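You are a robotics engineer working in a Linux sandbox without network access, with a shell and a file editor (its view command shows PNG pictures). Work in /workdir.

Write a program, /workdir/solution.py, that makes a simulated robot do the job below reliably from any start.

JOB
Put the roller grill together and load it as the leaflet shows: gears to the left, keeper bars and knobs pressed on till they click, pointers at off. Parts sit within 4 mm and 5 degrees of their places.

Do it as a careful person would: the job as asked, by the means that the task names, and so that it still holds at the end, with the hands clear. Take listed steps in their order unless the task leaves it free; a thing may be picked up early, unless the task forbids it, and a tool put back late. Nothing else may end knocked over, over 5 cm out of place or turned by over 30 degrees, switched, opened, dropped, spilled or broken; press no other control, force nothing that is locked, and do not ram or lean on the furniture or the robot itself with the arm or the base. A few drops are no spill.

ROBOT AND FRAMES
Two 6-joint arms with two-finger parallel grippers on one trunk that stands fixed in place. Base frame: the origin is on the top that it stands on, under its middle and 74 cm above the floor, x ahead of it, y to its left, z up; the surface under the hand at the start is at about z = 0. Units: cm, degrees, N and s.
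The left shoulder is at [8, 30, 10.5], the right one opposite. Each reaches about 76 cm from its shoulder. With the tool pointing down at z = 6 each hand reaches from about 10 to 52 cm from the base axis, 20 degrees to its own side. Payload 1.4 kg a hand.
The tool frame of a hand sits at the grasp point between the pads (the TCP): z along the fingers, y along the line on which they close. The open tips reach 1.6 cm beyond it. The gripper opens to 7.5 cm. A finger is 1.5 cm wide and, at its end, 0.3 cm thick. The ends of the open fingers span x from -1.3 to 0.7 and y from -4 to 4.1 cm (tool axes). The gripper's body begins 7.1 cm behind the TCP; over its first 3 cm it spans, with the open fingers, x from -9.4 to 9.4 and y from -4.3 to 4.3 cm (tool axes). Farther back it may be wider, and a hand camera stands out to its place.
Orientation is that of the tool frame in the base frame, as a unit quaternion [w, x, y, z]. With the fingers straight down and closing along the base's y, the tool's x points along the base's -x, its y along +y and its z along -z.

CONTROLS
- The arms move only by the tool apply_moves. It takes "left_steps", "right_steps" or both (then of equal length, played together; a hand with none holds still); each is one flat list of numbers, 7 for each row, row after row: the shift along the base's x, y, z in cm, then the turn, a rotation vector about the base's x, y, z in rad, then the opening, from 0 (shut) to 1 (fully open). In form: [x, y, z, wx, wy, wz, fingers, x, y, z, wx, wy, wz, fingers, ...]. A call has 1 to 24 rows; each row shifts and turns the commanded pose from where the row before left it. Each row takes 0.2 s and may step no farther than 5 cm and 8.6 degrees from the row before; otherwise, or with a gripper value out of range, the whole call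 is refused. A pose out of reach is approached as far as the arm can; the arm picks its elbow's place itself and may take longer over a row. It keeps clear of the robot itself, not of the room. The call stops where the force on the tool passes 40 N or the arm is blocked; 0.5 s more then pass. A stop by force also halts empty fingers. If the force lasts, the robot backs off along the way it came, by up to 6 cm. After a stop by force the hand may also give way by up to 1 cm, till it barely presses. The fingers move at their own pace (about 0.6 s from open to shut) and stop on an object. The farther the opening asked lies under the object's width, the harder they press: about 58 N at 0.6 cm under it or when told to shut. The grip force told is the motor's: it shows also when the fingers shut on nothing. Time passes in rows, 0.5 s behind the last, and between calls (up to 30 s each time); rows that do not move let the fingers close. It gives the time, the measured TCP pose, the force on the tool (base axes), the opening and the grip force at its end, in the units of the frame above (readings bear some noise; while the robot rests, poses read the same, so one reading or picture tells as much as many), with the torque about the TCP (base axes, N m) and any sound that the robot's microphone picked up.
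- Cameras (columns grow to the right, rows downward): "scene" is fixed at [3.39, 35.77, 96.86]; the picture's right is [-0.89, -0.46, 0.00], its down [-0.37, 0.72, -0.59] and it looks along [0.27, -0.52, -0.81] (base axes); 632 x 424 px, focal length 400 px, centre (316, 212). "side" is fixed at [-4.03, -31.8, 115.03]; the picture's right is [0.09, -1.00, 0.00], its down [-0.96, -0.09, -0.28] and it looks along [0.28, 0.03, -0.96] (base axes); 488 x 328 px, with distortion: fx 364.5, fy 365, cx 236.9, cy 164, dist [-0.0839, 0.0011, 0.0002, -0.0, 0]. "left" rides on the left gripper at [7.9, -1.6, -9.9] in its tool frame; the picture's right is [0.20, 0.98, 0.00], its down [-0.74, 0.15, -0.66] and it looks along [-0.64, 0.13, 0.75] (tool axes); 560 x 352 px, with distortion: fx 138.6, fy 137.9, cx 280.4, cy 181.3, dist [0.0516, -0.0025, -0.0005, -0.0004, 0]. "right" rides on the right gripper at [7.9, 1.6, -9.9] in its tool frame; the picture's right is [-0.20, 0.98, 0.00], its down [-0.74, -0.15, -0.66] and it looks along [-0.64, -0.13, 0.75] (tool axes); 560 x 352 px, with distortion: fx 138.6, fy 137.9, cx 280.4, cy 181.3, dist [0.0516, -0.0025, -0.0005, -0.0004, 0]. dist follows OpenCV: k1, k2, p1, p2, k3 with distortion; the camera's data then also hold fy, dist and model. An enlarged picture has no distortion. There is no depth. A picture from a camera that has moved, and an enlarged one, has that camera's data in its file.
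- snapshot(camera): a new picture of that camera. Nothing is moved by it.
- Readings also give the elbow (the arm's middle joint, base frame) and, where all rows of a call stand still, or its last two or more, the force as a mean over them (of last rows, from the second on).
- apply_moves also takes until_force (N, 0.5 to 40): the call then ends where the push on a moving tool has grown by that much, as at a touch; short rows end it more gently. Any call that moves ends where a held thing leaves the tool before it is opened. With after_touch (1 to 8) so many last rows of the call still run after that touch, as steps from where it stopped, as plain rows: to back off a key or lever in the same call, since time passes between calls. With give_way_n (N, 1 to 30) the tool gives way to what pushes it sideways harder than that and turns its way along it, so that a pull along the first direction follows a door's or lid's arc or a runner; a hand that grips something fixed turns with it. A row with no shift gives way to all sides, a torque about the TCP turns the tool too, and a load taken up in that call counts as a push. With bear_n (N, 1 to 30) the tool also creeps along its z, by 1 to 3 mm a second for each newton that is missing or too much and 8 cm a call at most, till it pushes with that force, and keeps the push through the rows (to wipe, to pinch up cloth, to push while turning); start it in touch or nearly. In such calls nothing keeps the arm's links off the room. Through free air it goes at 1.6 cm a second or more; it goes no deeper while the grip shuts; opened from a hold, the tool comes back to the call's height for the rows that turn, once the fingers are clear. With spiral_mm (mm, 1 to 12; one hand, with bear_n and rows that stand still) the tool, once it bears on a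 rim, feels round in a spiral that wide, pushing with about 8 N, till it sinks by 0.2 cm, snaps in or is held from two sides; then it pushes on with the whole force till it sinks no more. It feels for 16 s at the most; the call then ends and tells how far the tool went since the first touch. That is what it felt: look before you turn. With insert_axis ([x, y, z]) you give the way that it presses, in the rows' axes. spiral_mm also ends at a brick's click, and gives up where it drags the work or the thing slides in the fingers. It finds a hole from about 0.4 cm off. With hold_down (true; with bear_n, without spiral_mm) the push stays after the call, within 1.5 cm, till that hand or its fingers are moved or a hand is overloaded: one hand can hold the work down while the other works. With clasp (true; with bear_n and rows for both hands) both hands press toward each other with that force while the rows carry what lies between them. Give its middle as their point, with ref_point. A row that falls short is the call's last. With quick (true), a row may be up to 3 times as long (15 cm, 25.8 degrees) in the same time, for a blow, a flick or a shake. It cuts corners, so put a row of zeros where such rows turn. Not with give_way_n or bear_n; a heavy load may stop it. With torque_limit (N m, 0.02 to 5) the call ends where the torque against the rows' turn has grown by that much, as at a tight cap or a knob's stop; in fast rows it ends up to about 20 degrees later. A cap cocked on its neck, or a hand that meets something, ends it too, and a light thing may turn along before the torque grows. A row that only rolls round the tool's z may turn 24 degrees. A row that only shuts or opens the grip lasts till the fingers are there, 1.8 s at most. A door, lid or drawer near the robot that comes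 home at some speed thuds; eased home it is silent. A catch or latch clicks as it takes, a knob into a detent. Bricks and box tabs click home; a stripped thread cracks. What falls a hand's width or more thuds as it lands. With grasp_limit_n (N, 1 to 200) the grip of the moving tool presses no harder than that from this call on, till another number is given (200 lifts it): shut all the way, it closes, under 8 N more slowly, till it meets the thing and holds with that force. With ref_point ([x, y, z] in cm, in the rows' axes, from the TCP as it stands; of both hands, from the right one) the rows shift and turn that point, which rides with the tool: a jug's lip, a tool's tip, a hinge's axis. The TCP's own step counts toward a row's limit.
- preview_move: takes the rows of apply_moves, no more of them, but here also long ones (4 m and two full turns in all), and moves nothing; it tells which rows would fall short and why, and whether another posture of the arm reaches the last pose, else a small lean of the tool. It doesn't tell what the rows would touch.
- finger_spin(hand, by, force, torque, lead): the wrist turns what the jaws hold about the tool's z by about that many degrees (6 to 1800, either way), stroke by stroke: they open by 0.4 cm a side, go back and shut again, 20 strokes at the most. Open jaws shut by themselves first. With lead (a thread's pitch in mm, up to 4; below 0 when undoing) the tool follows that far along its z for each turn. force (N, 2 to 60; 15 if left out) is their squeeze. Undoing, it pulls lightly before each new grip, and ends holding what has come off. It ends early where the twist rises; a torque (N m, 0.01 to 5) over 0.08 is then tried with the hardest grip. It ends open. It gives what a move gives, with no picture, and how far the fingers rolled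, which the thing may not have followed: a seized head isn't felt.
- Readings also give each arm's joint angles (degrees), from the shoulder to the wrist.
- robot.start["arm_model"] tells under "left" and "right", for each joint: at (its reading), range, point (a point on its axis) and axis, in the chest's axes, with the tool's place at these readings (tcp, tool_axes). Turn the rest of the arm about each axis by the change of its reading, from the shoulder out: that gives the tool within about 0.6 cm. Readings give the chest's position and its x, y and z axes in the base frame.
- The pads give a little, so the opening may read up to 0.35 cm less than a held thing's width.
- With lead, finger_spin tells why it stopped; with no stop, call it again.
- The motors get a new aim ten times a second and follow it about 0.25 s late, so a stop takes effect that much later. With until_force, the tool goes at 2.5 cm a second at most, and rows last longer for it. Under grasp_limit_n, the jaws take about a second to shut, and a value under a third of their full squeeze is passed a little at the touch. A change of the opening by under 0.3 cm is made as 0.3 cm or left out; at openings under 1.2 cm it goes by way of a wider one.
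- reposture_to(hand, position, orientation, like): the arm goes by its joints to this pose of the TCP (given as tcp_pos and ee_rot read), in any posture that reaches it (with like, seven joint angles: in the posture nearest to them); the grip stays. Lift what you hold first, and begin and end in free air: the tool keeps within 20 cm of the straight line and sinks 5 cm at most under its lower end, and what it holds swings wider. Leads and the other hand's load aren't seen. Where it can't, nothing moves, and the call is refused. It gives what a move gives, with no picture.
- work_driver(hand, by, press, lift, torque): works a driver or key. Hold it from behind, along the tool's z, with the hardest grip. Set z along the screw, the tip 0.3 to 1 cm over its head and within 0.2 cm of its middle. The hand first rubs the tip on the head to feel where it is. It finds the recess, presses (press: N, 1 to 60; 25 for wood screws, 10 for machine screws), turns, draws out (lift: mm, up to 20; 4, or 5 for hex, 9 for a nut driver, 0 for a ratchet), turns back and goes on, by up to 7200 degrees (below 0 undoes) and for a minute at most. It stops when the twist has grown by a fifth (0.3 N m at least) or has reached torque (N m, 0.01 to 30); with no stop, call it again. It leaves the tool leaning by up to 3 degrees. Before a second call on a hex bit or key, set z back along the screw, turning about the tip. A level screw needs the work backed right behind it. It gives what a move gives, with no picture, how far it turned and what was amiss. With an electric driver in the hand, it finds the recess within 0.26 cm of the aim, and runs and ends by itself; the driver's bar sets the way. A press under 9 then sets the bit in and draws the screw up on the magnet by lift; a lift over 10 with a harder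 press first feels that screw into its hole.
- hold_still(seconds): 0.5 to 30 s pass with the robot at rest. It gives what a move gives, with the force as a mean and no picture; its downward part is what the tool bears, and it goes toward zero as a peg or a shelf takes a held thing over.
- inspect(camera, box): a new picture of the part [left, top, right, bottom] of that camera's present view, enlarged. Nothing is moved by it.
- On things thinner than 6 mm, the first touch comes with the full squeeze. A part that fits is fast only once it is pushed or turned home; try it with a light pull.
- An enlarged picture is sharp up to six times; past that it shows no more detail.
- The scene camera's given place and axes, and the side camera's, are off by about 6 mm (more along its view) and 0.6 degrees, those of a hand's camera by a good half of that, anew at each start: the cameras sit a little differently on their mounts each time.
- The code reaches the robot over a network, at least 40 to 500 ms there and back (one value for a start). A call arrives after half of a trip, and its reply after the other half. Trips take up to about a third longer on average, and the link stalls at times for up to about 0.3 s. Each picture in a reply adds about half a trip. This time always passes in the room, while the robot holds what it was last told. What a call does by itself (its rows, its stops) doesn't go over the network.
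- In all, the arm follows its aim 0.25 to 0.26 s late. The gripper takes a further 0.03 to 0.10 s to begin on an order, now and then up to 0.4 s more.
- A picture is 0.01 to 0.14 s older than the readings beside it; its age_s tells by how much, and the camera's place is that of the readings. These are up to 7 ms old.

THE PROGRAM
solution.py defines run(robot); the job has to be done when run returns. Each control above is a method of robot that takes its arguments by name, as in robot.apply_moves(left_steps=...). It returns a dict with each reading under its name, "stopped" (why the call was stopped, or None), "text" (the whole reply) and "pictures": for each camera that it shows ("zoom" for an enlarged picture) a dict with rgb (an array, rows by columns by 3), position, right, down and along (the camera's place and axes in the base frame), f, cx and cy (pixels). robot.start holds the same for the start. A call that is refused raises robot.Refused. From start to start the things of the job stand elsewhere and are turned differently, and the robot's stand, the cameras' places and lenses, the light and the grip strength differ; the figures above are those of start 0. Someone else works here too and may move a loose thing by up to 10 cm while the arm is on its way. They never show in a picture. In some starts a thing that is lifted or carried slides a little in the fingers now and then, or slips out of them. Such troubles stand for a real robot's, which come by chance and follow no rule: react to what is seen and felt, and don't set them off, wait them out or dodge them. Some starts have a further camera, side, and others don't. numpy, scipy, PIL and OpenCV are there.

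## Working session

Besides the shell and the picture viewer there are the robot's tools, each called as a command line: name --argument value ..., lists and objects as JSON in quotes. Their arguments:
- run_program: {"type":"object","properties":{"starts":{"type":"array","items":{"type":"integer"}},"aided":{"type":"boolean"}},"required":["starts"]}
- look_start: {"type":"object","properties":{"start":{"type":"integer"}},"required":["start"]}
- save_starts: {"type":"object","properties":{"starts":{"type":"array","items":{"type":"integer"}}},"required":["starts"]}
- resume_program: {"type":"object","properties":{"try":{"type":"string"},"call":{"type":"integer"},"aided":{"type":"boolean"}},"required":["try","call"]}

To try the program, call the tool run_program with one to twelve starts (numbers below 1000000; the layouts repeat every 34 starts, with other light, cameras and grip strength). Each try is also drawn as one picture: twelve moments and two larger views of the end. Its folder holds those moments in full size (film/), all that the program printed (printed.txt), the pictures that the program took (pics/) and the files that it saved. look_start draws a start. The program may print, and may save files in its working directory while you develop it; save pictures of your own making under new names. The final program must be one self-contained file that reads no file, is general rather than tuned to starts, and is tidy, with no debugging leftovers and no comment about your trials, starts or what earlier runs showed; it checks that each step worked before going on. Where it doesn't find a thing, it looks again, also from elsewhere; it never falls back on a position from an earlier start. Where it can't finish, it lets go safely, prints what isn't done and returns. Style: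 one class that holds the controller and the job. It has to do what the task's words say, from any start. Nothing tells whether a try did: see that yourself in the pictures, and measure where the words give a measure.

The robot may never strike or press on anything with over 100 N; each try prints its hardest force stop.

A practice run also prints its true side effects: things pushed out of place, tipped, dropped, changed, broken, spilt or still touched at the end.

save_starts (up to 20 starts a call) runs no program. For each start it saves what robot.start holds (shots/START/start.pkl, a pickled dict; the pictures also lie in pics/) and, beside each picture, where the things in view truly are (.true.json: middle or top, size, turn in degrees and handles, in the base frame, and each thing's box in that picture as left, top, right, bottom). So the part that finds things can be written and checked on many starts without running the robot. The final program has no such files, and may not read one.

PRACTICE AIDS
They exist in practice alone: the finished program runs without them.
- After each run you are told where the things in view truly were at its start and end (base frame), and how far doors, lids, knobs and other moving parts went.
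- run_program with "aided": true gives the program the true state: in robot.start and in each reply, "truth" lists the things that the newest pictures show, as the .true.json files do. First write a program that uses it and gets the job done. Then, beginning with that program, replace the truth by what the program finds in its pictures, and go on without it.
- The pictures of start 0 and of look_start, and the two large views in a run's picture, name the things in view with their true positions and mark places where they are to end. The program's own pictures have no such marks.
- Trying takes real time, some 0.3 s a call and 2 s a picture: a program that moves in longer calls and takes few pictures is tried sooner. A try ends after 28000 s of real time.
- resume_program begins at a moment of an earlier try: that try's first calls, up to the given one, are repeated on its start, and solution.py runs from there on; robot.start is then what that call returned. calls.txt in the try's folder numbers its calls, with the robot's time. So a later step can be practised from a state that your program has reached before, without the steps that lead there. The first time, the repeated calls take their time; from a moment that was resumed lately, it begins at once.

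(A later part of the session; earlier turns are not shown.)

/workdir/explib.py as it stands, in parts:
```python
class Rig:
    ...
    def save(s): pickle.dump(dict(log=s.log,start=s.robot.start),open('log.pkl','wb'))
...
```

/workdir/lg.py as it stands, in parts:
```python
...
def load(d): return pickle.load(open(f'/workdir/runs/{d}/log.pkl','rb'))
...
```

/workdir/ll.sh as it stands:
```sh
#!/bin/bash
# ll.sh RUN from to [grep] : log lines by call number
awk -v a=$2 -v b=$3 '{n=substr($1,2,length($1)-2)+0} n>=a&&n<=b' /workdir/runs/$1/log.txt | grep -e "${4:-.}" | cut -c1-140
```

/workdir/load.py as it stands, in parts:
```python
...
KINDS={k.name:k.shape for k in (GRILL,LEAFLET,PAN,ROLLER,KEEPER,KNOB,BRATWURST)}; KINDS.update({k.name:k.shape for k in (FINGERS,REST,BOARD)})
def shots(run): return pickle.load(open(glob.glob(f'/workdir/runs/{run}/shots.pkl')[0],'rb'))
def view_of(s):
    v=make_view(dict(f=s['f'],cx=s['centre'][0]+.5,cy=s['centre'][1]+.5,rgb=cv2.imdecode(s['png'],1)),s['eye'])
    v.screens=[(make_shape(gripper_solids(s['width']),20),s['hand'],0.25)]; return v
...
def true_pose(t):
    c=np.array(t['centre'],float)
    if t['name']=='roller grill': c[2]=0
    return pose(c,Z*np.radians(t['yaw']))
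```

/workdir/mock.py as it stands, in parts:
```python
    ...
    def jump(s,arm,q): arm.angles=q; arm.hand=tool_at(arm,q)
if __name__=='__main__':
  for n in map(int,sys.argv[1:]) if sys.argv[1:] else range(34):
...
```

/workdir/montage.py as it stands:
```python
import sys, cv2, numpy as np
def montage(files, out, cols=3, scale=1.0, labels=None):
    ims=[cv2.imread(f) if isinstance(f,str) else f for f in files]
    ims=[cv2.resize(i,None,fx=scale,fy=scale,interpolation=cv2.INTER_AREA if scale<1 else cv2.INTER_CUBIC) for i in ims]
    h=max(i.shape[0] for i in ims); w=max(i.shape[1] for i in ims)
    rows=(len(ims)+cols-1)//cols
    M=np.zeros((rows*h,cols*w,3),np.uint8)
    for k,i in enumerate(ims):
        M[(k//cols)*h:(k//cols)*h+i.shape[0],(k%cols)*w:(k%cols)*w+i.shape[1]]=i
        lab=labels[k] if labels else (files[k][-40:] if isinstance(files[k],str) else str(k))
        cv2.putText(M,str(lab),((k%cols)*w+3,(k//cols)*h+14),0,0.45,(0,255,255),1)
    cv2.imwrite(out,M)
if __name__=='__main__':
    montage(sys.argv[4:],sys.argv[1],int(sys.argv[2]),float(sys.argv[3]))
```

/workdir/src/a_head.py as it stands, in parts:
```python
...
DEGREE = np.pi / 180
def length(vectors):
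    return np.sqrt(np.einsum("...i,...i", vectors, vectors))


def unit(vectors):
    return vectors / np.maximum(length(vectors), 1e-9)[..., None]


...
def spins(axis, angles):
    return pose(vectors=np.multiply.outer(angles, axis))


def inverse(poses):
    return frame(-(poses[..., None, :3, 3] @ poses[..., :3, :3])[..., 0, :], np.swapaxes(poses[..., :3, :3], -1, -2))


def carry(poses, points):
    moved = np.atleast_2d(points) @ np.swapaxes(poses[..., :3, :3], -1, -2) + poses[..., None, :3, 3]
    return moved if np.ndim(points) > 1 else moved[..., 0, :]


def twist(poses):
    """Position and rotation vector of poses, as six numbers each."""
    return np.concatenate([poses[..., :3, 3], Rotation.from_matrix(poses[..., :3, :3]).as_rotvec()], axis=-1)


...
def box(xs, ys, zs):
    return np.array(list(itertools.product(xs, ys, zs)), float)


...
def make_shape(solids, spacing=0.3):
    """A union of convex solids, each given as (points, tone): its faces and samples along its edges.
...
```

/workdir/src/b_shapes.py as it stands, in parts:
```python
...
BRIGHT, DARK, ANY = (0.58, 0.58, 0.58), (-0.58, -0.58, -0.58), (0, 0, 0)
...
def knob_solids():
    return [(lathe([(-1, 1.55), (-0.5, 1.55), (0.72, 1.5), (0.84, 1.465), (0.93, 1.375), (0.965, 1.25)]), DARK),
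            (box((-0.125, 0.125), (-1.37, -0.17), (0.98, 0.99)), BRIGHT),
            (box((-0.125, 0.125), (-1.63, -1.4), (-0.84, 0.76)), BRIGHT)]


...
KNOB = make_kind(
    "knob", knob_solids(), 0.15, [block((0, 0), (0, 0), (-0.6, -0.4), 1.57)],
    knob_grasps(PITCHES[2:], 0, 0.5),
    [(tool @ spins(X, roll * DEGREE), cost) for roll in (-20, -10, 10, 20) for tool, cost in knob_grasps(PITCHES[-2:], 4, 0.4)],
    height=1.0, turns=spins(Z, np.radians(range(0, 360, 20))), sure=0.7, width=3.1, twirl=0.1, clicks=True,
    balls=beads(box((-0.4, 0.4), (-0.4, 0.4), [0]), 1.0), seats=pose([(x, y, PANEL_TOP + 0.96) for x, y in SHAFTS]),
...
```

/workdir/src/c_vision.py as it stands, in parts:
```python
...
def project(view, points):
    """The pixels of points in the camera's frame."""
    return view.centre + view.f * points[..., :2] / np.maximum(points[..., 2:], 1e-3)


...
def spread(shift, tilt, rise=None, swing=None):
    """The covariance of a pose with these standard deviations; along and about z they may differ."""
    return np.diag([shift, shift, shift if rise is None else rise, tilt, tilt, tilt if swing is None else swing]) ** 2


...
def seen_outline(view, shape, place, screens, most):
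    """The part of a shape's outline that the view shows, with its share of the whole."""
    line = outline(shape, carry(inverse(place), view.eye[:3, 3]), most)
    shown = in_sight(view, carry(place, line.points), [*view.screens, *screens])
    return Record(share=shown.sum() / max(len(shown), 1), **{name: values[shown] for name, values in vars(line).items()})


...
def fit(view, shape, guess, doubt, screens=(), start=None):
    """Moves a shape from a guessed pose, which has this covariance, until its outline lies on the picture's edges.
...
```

```bash
cd /workdir && cat t31.py load.py
```

```text
from load import *
KK={k.name:k for k in PARTS}
for st in (1,2,3,5,6,7,8,10,13,17):
    S=shots(f'030_start{st}'); prev=-9; n=0
    for i,s in enumerate(S):
        fs=[f for f in s['fits'] if f['name'] in KK and abs(s['width']-KK[f['name']].width)<0.45 and s['tag']=='' and distance(carry(inverse(f['guess']),s['hand'][:3,3]),KK[f['name']].blocks)<1.5]
        if not fs: continue
        f=fs[-1]; first=i-prev>2; prev=i; n+=1
        d=f['pose'][:3,3]-f['guess'][:3,3]; rot=twist(inverse(s['hand'])@f['pose']@inverse(f['guess'])@s['hand'])[4]
        if first or (length(d)<0.35 and abs(rot)<0.05): continue
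        v=view_of(s); g=inverse(s['hand'])@f['guess']; scr=[(KINDS[a],p,q) for a,p,q in f['screens'] if a]
        t=fit(v,KINDS[f['name']],f['guess'],spread_from(inverse(g),GRIP_DOUBT*np.square((.25,1,.25,1,.25,1))),scr)
        ray=unit(f['pose'][:3,3]-s['eye'][:3,3])
        print(st,s['call'],f['name'][:4],'d',d@s['hand'][:3,:3],'rot%.0f'%np.degrees(rot),'ray%.2f'%(d@ray),'loose %.2f tight %.2f'%(f['score'],t.score),'apart %.2f'%length(t.pose[:3,3]-f['pose'][:3,3]))
import os; os.environ["OMP_NUM_THREADS"]=os.environ["OPENBLAS_NUM_THREADS"]="1"
import pickle,glob,time,sys
for _f in ('a_head','b_shapes','c_vision','d_arm'): exec(open(f'/workdir/src/{_f}.py').read())
from montage import montage
np.set_printoptions(precision=2,suppress=True,linewidth=190)
KINDS={k.name:k.shape for k in (GRILL,LEAFLET,PAN,ROLLER,KEEPER,KNOB,BRATWURST)}; KINDS.update({k.name:k.shape for k in (FINGERS,REST,BOARD)})
def shots(run): return pickle.load(open(glob.glob(f'/workdir/runs/{run}/shots.pkl')[0],'rb'))
def view_of(s):
    v=make_view(dict(f=s['f'],cx=s['centre'][0]+.5,cy=s['centre'][1]+.5,rgb=cv2.imdecode(s['png'],1)),s['eye'])
    v.screens=[(make_shape(gripper_solids(s['width']),20),s['hand'],0.25)]; return v
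def brief(T): t=twist(T); return np.r_[t[:3],np.degrees(t[3:])]
def overlay(view,shape,place,screens=(),im=None,col=(0,255,0),z=1):
    if im is None: im=cv2.resize(np.ascontiguousarray((view.colours-25).astype(np.uint8)[:,:,::-1]),None,fx=z,fy=z,interpolation=cv2.INTER_CUBIC)
    l=seen_outline(view,shape,place,screens,700)
    for u in ((project(view,carry(inverse(view.eye)@place,l.points))+0.5)*z).astype(int): im[u[1],u[0]:u[0]+1+(z>1)]=col
    return im
def true_pose(t):
    c=np.array(t['centre'],float)
    if t['name']=='roller grill': c[2]=0
    return pose(c,Z*np.radians(t['yaw']))
```

```bash
cd /workdir && ./ll.sh 030_start10 470 660 | grep -v "steer\|grill 0\." | cut -c1-125 | head -90
```

```text
[472]   bear 8 True z 11.52 F [-2 1 9]
[473]   bear 13 True z 11.43 F [-1 -0 19]
[474] TEXT heard: snap
[474]   bear 18 True z 11.36 F [-1 -1 22]
[475]   bear 0 True z 11.61 F [-2 -1 -0]
[476]   fingers 2.60 -> 2.60 0.10
[477]   fingers 2.60 -> 2.60 0.00
[479]  v104 keeper 0.77/0.83 [-0.14 -0.07 0.02 -0.7 0.1 -0.2]
[479] CHECK keeper bar [-0.14 -0.07 0.02 -0.7 0.1 -0.2]
[479] PLAN knob left 5.16 [60.6 36 1 168]
[486]  v105 first [0.79, 0.8, 0.8, 0.8, 0.67, 0.68, 0.69, 0.79] [-0.01 0.04 -0.34 0 0 14.2]
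[486] PLAN knob left 2.07 [60.5 36 0.6 -178]
[492]  v106 first [0.77, 0.77, 0.67, 0.68, 0.79, 0.76] [-0.19 0.11 -0.09 0 0 -6.1]
[492] PLAN knob left 2.56 [60.7 35.9 0.5 176]
[496]  v107 first [0.68, 0.7, 0.71, 0.7, 0.71, 0.69, 0.68, 0.69, 0.81] [0.22 -0.43 0.03 0 0 5.8]
[496] PLAN knob left 2.15 [60.6 36.3 0.6 -178]
[500]  v108 first [0.77, 0.77, 0.73, 0.78, 0.76] [-0.39 0.51 0.01 0 0 -4.6]
[500] PLAN knob left 2.55 [61 35.8 0.6 177]
[504]  v109 first [0.66, 0.67, 0.67, 0.69, 0.68, 0.68, 0.67, 0.73, 0.77] [0.3 -0.62 -0.16 0 0 5]
[504] PLAN knob left 2.19 [60.7 36.4 0.4 -178]
[508]  v110 first [0.8, 0.8, 0.79, 0.66, 0.68, 0.69, 0.67, 0.78, 0.78] [0.1 0.61 0.19 0 0 0.7]
[508] PLAN knob left 2.01 [60.6 35.8 0.6 -177]
[512]  v111 first [0.78, 0.78, 0.82, 0.78] [-0.07 -0.01 -0.08 0 0 -5.6]
[512] PLAN knob left 2.52 [60.7 35.8 0.5 177]
[516]  v112 first [0.79, 0.67, 0.7, 0.68, 0.71, 0.69, 0.69, 0.66, 0.77] [-0.07 -0.65 -0.09 0 0 5.7]
[516] PLAN knob left 2.17 [60.8 36.5 0.4 -177]
[520]  v113 first [0.79, 0.79, 0.79, 0.67, 0.79, 0.78] [0.21 0.69 0.23 0 0 -0.3]
[520] SETBACK in bring : no hand gets at the knob @ approach
[524] GRILL moved [-0.15 0.44 0.12 0.6 0.1 -0.6]
[527] survey v115 [61 36 0] missing [0, 0, 0, 0, 0, 0, 0]
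[527] FOUND knob[56.8 29.1 1 96]0.81 brat[38.2 -48.5 1.1 89]0.85 knob[60.9 36.3 0.7 -178]0.78 brat[54.1 -31 1.4 175]0.85 brat
[527] PLAN knob left 2.49 [60.9 36.3 0.7 -178]
[531]  v116 first [0.67, 0.67, 0.69, 0.69, 0.72, 0.7, 0.68, 0.77, 0.79] [0.28 -0.05 -0.22 0 0 0.9]
[534]  v117 knob 0.80/1.00 [0.01 0.07 0.05 -0.6 -0.4 -0.5]
[539]   fingers 0.00 -> 3.00 58.60
[541]  v118 knob 0.68/0.71 [-0.51 0.41 -0.02 -0.9 -0.4 2.3]
[541] MOUNT
[545]  v120 knob 0.70/0.70 [0.29 -0.26 0.14 -0 -0.1 -0.9]
[545]  seat [0.54 -0.13 6.18 0.5 0.5 -3.9]
[548]  v122 knob 0.71/0.70 [-0.04 0.05 -0.02 0.6 0.4 -1.5]
[548]  seat [0.09 -0.05 2.15 0.9 0.9 -0.8]
[554]  v124 knob 0.72/0.71 [0.12 -0.12 0.04 -0.8 -0.6 3.9]
[554]  seat [0.17 -0.05 1.07 -0.7 -0.8 5]
[559]  v126 knob 0.71/0.71 [-0.01 0.04 -0.01 0.2 -0.1 -0.3]
[559]  seat [-0.03 0.12 1.3 0.6 -0.3 -4.1]
[563]  v128 knob 0.73/0.65 [-0.05 0.05 -0.02 0.7 0.4 -8.2]
[563]  seat [-0.2 0.07 1.32 1 0.5 -7.3]
[569]  v130 knob 0.70/0.71 [0.01 0.01 -0 0.1 -0.1 -1.1]
[569]  seat [0.04 -0 1.18 -0.1 0.4 7.4]
[575]  v132 knob 0.70/0.71 [0.12 -0.11 0.04 -0.8 -0.8 4.3]
[575]  seat [0.27 -0.2 1.3 -0.6 -0.9 4.9]
[578]  v134 knob 0.76/0.65 [-0.12 0.12 -0.04 0.9 0.6 -8]
[578]  seat [-0.11 0.09 1.18 0.7 0.6 -12]
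[578] SETBACK in mount : the knob can't be lined up @ mount line_up
[587] GRILL moved [-0.14 -0.13 -0.04 0.4 1 0]
[587] MOUNT
[596]  v137 knob 0.75/0.71 [0.02 -0 0 -0.3 -0.3 -1.1]
[596]  seat [0.13 0.24 6.46 1.2 -0.4 7.6]
[600]  v139 knob 0.71/0.71 [0.07 -0.03 0.01 -0.1 -0.4 -0.7]
[600]  seat [0.02 -0.28 1.83 -0.5 -0.3 0.2]
[605]  v141 knob 0.74/0.65 [-0.07 0.05 -0.02 0.6 0.5 -8.1]
[605]  seat [-0.05 0.13 1.28 0.1 0.9 -7.3]
[611]  v143 knob 0.75/0.71 [0.06 -0.03 0.02 -0.3 -0.3 -0.6]
[611]  seat [-0.08 -0.09 1.2 -0.4 0.6 7.6]
[617]  v145 knob 0.73/0.72 [0.06 -0.05 0.02 -0.5 -0.4 4.1]
[617]  seat [0.07 -0.11 1.28 -0.3 -0.8 4.8]
[622]  v147 knob 0.76/0.65 [-0.11 0.1 -0.04 0.9 0.7 -7.8]
[622]  seat [-0.1 0.18 1.19 1.5 0.3 -11.8]
[628]  v149 knob 0.75/0.71 [0.07 -0.03 0.02 -0.3 -0.3 -0.7]
[628]  seat [0.09 -0.1 1.3 -0.7 -0.4 7.3]
[634]  v151 knob 0.70/0.71 [0.03 -0 0.01 -0.1 -0.3 -0.3]
[634]  seat [0.21 0.1 1.24 0.2 -0.8 0.4]
[638]   bear 8 True z 11.51 F [0 -0 10]
[639] TEXT heard: snap
[639]   bear 13 True z 11.33 F [1 -2 16]
[640]   bear 0 True z 11.54 F [-0 -2 2]
[642]  v153 knob 0.75/0.54 [0.05 -0.11 0.02 -0.3 -0.9 7]
[642]  seat [0.14 -0.2 0.16 -0 -1 7.5]
[645]  v155 knob 0.76/0.50 [-0.13 0.06 -0.04 0.7 0.1 -3.8]
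[645]  seat [0.08 -0.1 0.18 0.4 0 -10.6]
[649]  v157 knob 0.76/0.47 [0.03 -0.06 0 0.5 0.5 -5.2]
[649]  seat [0.13 -0.1 0.13 0.2 0.5 -1.3]
[650]   fingers 4.10 -> 4.08 0.10
[651]   fingers 4.10 -> 4.08 0.10
[656]  v159 knob 0.84/0.83 [0.04 -0.03 0.33 0.3 -0.1 4]
[656] CHECK knob [0.04 -0.03 0.33 0.3 -0.1 4]
[656] SETBACK in check_seat : the knob doesn't sit in its place @ check_seat
```

```bash
cd /workdir && cat sv2.py | head -30; cat > t32.py <<'E'
from load import *
def crop(s,f,z=5,half=2.6):
    v=view_of(s); c=project(v,carry(inverse(v.eye),f['pose'][:3,3])); r=v.f*half/length(f['pose'][:3,3]-v.eye[:3,3])
    sc=140/r; M=np.array([[sc,0,140-sc*c[0]],[0,sc,140-sc*c[1]]])
    im=cv2.warpAffine((v.colours-25).astype(np.uint8)[:,:,::-1].copy(),M,(280,280),flags=cv2.INTER_CUBIC)
    im=(255*(im/255.)**0.6).astype(np.uint8); raw=im.copy()
    l=seen_outline(v,KNOB.shape,f['pose'],[],700)
    for u in (project(v,carry(inverse(v.eye)@f['pose'],l.points))@M[:,:2].T+M[:,2]).round().astype(int):
        if 0<=u[0]<280 and 0<=u[1]<280: im[u[1],u[0]]=(0,0,255)
    way=unit(carry(inverse(f['pose']),v.eye[:3,3]))
    cv2.putText(im,'%.2f az%.0f el%.0f'%(f['score'],np.degrees(np.arctan2(way[0],-way[1])),np.degrees(np.arcsin(way[2]))),(3,14),0,0.45,(0,255,255))
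    return im
if __name__=='__main__':
    ims=[]
    for a in sys.argv[1:]:
        run,ids=a.split(':'); S=shots(run)
        for i in ids.split(','):
            s=S[int(i)]; fs=[f for f in s['fits'] if f['name']=='knob']; 
            fs=[f for f in fs if length(f['pose'][:3,3]-fs[-1]['pose'][:3,3])<2]
            ims.append(crop(s,max(fs,key=lambda f:f['score'])))
    while len(ims)%4: ims.append(ims[0]*0)
    cv2.imwrite('m.png',np.vstack([np.hstack(ims[i:i+4]) for i in range(0,len(ims),4)]))
E
python t32.py 030_start10:106,107,108,109,126,128,132,159
```

```text
# sv2.py cols zoom run:id ...
exec(open('/workdir/load.py').read())
import functools
shots=functools.cache(shots); z=float(sys.argv[2]); ims=[]; labs=[]
for a in sys.argv[3:]:
  r,k=a.split(':'); S=shots('*'+r if '_' in r else sorted(glob.glob(f'/workdir/runs/*_start{r}'))[-1].split('/')[-1])
  for i in k.split(','):
    s=S[int(i)] if i[0]!='c' else [s for s in S if s['call']==int(i[1:])][0]
    v=view_of(s); im=cv2.resize(np.ascontiguousarray((v.colours-25).astype(np.uint8)[:,:,::-1]),None,fx=z,fy=z,interpolation=cv2.INTER_CUBIC if z>=1 else cv2.INTER_AREA); lab=f'{r}:{i}'
    for f in {f['name']:f for f in s['fits']}.values():
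        sh=KINDS[f['name']]
        if f['name']=='grill': sh=joined(sh,[(KINDS[n],seat) for n,_,seat in s['things'] if seat is not None and n!='drip pan'])
        overlay(v,sh,f['pose'],[(KINDS[n],p,g) for n,p,g in f['screens'] if n],im,(0,255,0) if f['name']=='grill' else (255,255,0),z); lab+=f" {f['name'][:4]} {f['score']:.2f}"
    ims.append(im); labs.append(lab)
montage(ims,'/workdir/m.png',int(sys.argv[1]),1,labs)
```

View /workdir/m.png

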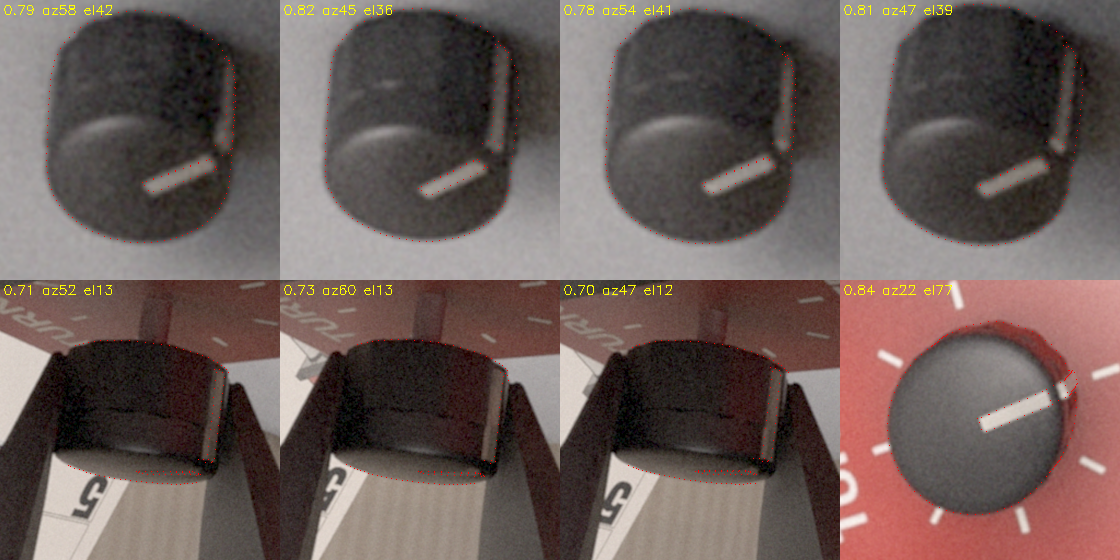

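```bash
cd /workdir && cat > t33.py <<'E'
from load import *
BODY=knob_solids()[:2]
def strip(kind):
    if kind=='old': return knob_solids()[2:]
    if kind=='box': return [(np.vstack([box((-.125,.125),(-1.63,-1.55),(-.84,)),box((-.125,.125),(-1.63,-1.5),(.76,))]),BRIGHT)]
    r,w=kind; return [(box((-w,w),(-r,-r+0.01),(-.84,.76)),BRIGHT)]
cases=[]
for run in sorted(glob.glob('runs/029_*')+glob.glob('runs/030_*')):
    for i,s in enumerate(shots(run[5:])):
        fs=[f for f in s['fits'] if f['name']=='knob']
        if not fs or s['tag']=='survey': continue
        fs=[f for f in fs if length(f['pose'][:3,3]-fs[-1]['pose'][:3,3])<2]; f=max(fs,key=lambda f:f['score'])
        if f['score']<0.62: continue
        tr=None
        if s['truth']:
            ts=[s['gauge']@true_pose(t) for t in s['truth'] if t['name']=='dial knob']
            ts=[t for t in ts if length(t[:3,3]-f['pose'][:3,3])<2]
            if ts: tr=ts[0]
        held=abs(s['width']-3.05)<0.3
        cases.append(dict(run=run[5:],i=i,s={k:s[k] for k in('png','eye','f','centre','hand','width')},f=f,tr=tr,held=held))
pickle.dump(cases,open('knobs.pkl','wb')); print(len(cases),sum(c['tr'] is not None for c in cases),sum(c['held'] for c in cases))
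E
python t33.py; cat > t34.py <<'E'
from load import *
exec(open('t33.py').read().split('cases=[]')[0])
cases=[c for c in pickle.load(open('knobs.pkl','rb'))]
rng=np.random.default_rng(0)
for kind in eval(sys.argv[1]):
    shape=make_shape(BODY+strip(kind),0.15); rows=[]
    for c in cases:
        v=view_of(c['s']); f=c['f']; scr=[(KINDS[a],p,q) for a,p,q in f['screens'] if a]
        d=spread(0.12,0.01,0.12,0.1); ys=[]
        for k in (-5,0,5):
            r=fit(v,shape,f['pose']@spins(Z,k*DEGREE),d,scr); ys.append(np.degrees(twist(inverse(f['pose'] if c['tr'] is None else c['tr'])@r.pose)[5]))
        way=unit(carry(inverse(f['pose']),v.eye[:3,3]))
        rows.append([np.degrees(np.arctan2(way[0],-way[1])),np.degrees(np.arcsin(way[2])),c['held'],c['tr'] is not None,np.ptp(ys),ys[1],r.score])
    rows=np.array(rows); np.save(f'kn_{kind}.npy',rows); print(kind,'score',rows[:,6].mean().round(3))
    for lab,m in (('el>50',rows[:,1]>50),('el30-50',(rows[:,1]>30)&(rows[:,1]<=50)),('el<30',rows[:,1]<=30)):
        out=''
        for a,b in ((0,25),(25,45),(45,65),(65,100),(100,181)):
            k=m&(abs(rows[:,0])>=a)&(abs(rows[:,0])<b); t=k&(rows[:,3]>0); e=rows[t,5]*np.sign(rows[t,0])
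            out+=f' | {k.sum():3d} ptp {rows[k,4].mean() if k.any() else 0:.1f} e({t.sum()}) {e.mean() if t.any() else 0:+.1f}±{e.std() if t.any() else 0:.1f}'
        print(f'{lab:8s}',out)
E
time python t34.py "['old','box',(1.59,.14)]"
```

```text
393 141 232
old score 0.781
el>50     |  32 ptp 0.3 e(13) +0.4±0.4 |  21 ptp 0.4 e(7) +0.4±0.6 |  15 ptp 0.5 e(4) +0.3±0.3 |   9 ptp 0.3 e(3) +0.4±0.4 |   2 ptp 0.3 e(1) +0.7±0.0
el30-50   |  58 ptp 0.1 e(23) +0.3±0.5 |  39 ptp 0.3 e(11) +0.4±0.5 |  18 ptp 1.0 e(3) +0.1±0.6 |  10 ptp 2.0 e(7) +0.3±1.1 |  26 ptp 2.0 e(11) -0.6±1.4
el<30     |  36 ptp 0.3 e(15) +0.0±0.4 |  27 ptp 0.8 e(7) +0.9±1.0 |  47 ptp 3.3 e(8) +0.8±0.7 |  18 ptp 5.9 e(16) -2.7±3.1 |  35 ptp 3.4 e(12) -1.3±4.2
box score 0.773
el>50     |  32 ptp 0.3 e(13) +0.2±0.5 |  21 ptp 0.4 e(7) +0.1±0.5 |  15 ptp 0.5 e(4) +0.3±0.4 |   9 ptp 0.4 e(3) +0.4±0.3 |   2 ptp 0.4 e(1) +0.7±0.0
el30-50   |  58 ptp 0.1 e(23) -0.0±0.5 |  39 ptp 0.3 e(11) -0.1±0.4 |  18 ptp 1.0 e(3) -0.7±0.7 |  10 ptp 2.0 e(7) +0.4±1.1 |  26 ptp 2.0 e(11) -0.4±1.5
el<30     |  36 ptp 0.3 e(15) -0.2±0.5 |  27 ptp 0.6 e(7) -0.1±0.8 |  47 ptp 1.4 e(8) +0.4±0.6 |  18 ptp 6.2 e(16) -2.8±3.1 |  35 ptp 3.4 e(12) -1.2±4.1
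(1.59, 0.14) score 0.784
el>50     |  32 ptp 0.3 e(13) -0.0±0.5 |  21 ptp 0.4 e(7) -0.0±0.7 |  15 ptp 0.7 e(4) +0.0±0.4 |   9 ptp 0.5 e(3) +0.1±0.4 |   2 ptp 0.5 e(1) +0.6±0.0
el30-50   |  58 ptp 0.1 e(23) -0.3±0.6 |  39 ptp 0.3 e(11) -0.9±0.7 |  18 ptp 0.8 e(3) -1.3±0.4 |  10 ptp 2.1 e(7) +0.5±1.5 |  26 ptp 2.0 e(11) -0.3±1.5
el<30     |  36 ptp 0.3 e(15) -0.7±0.6 |  27 ptp 0.5 e(7) +0.4±1.5 |  47 ptp 1.1 e(8) -1.3±0.7 |  18 ptp 6.4 e(16) -2.9±3.3 |  35 ptp 3.4 e(12) -1.2±4.2
real	1m42.877s
user	1m41.927s
sys	0m0.750s
```

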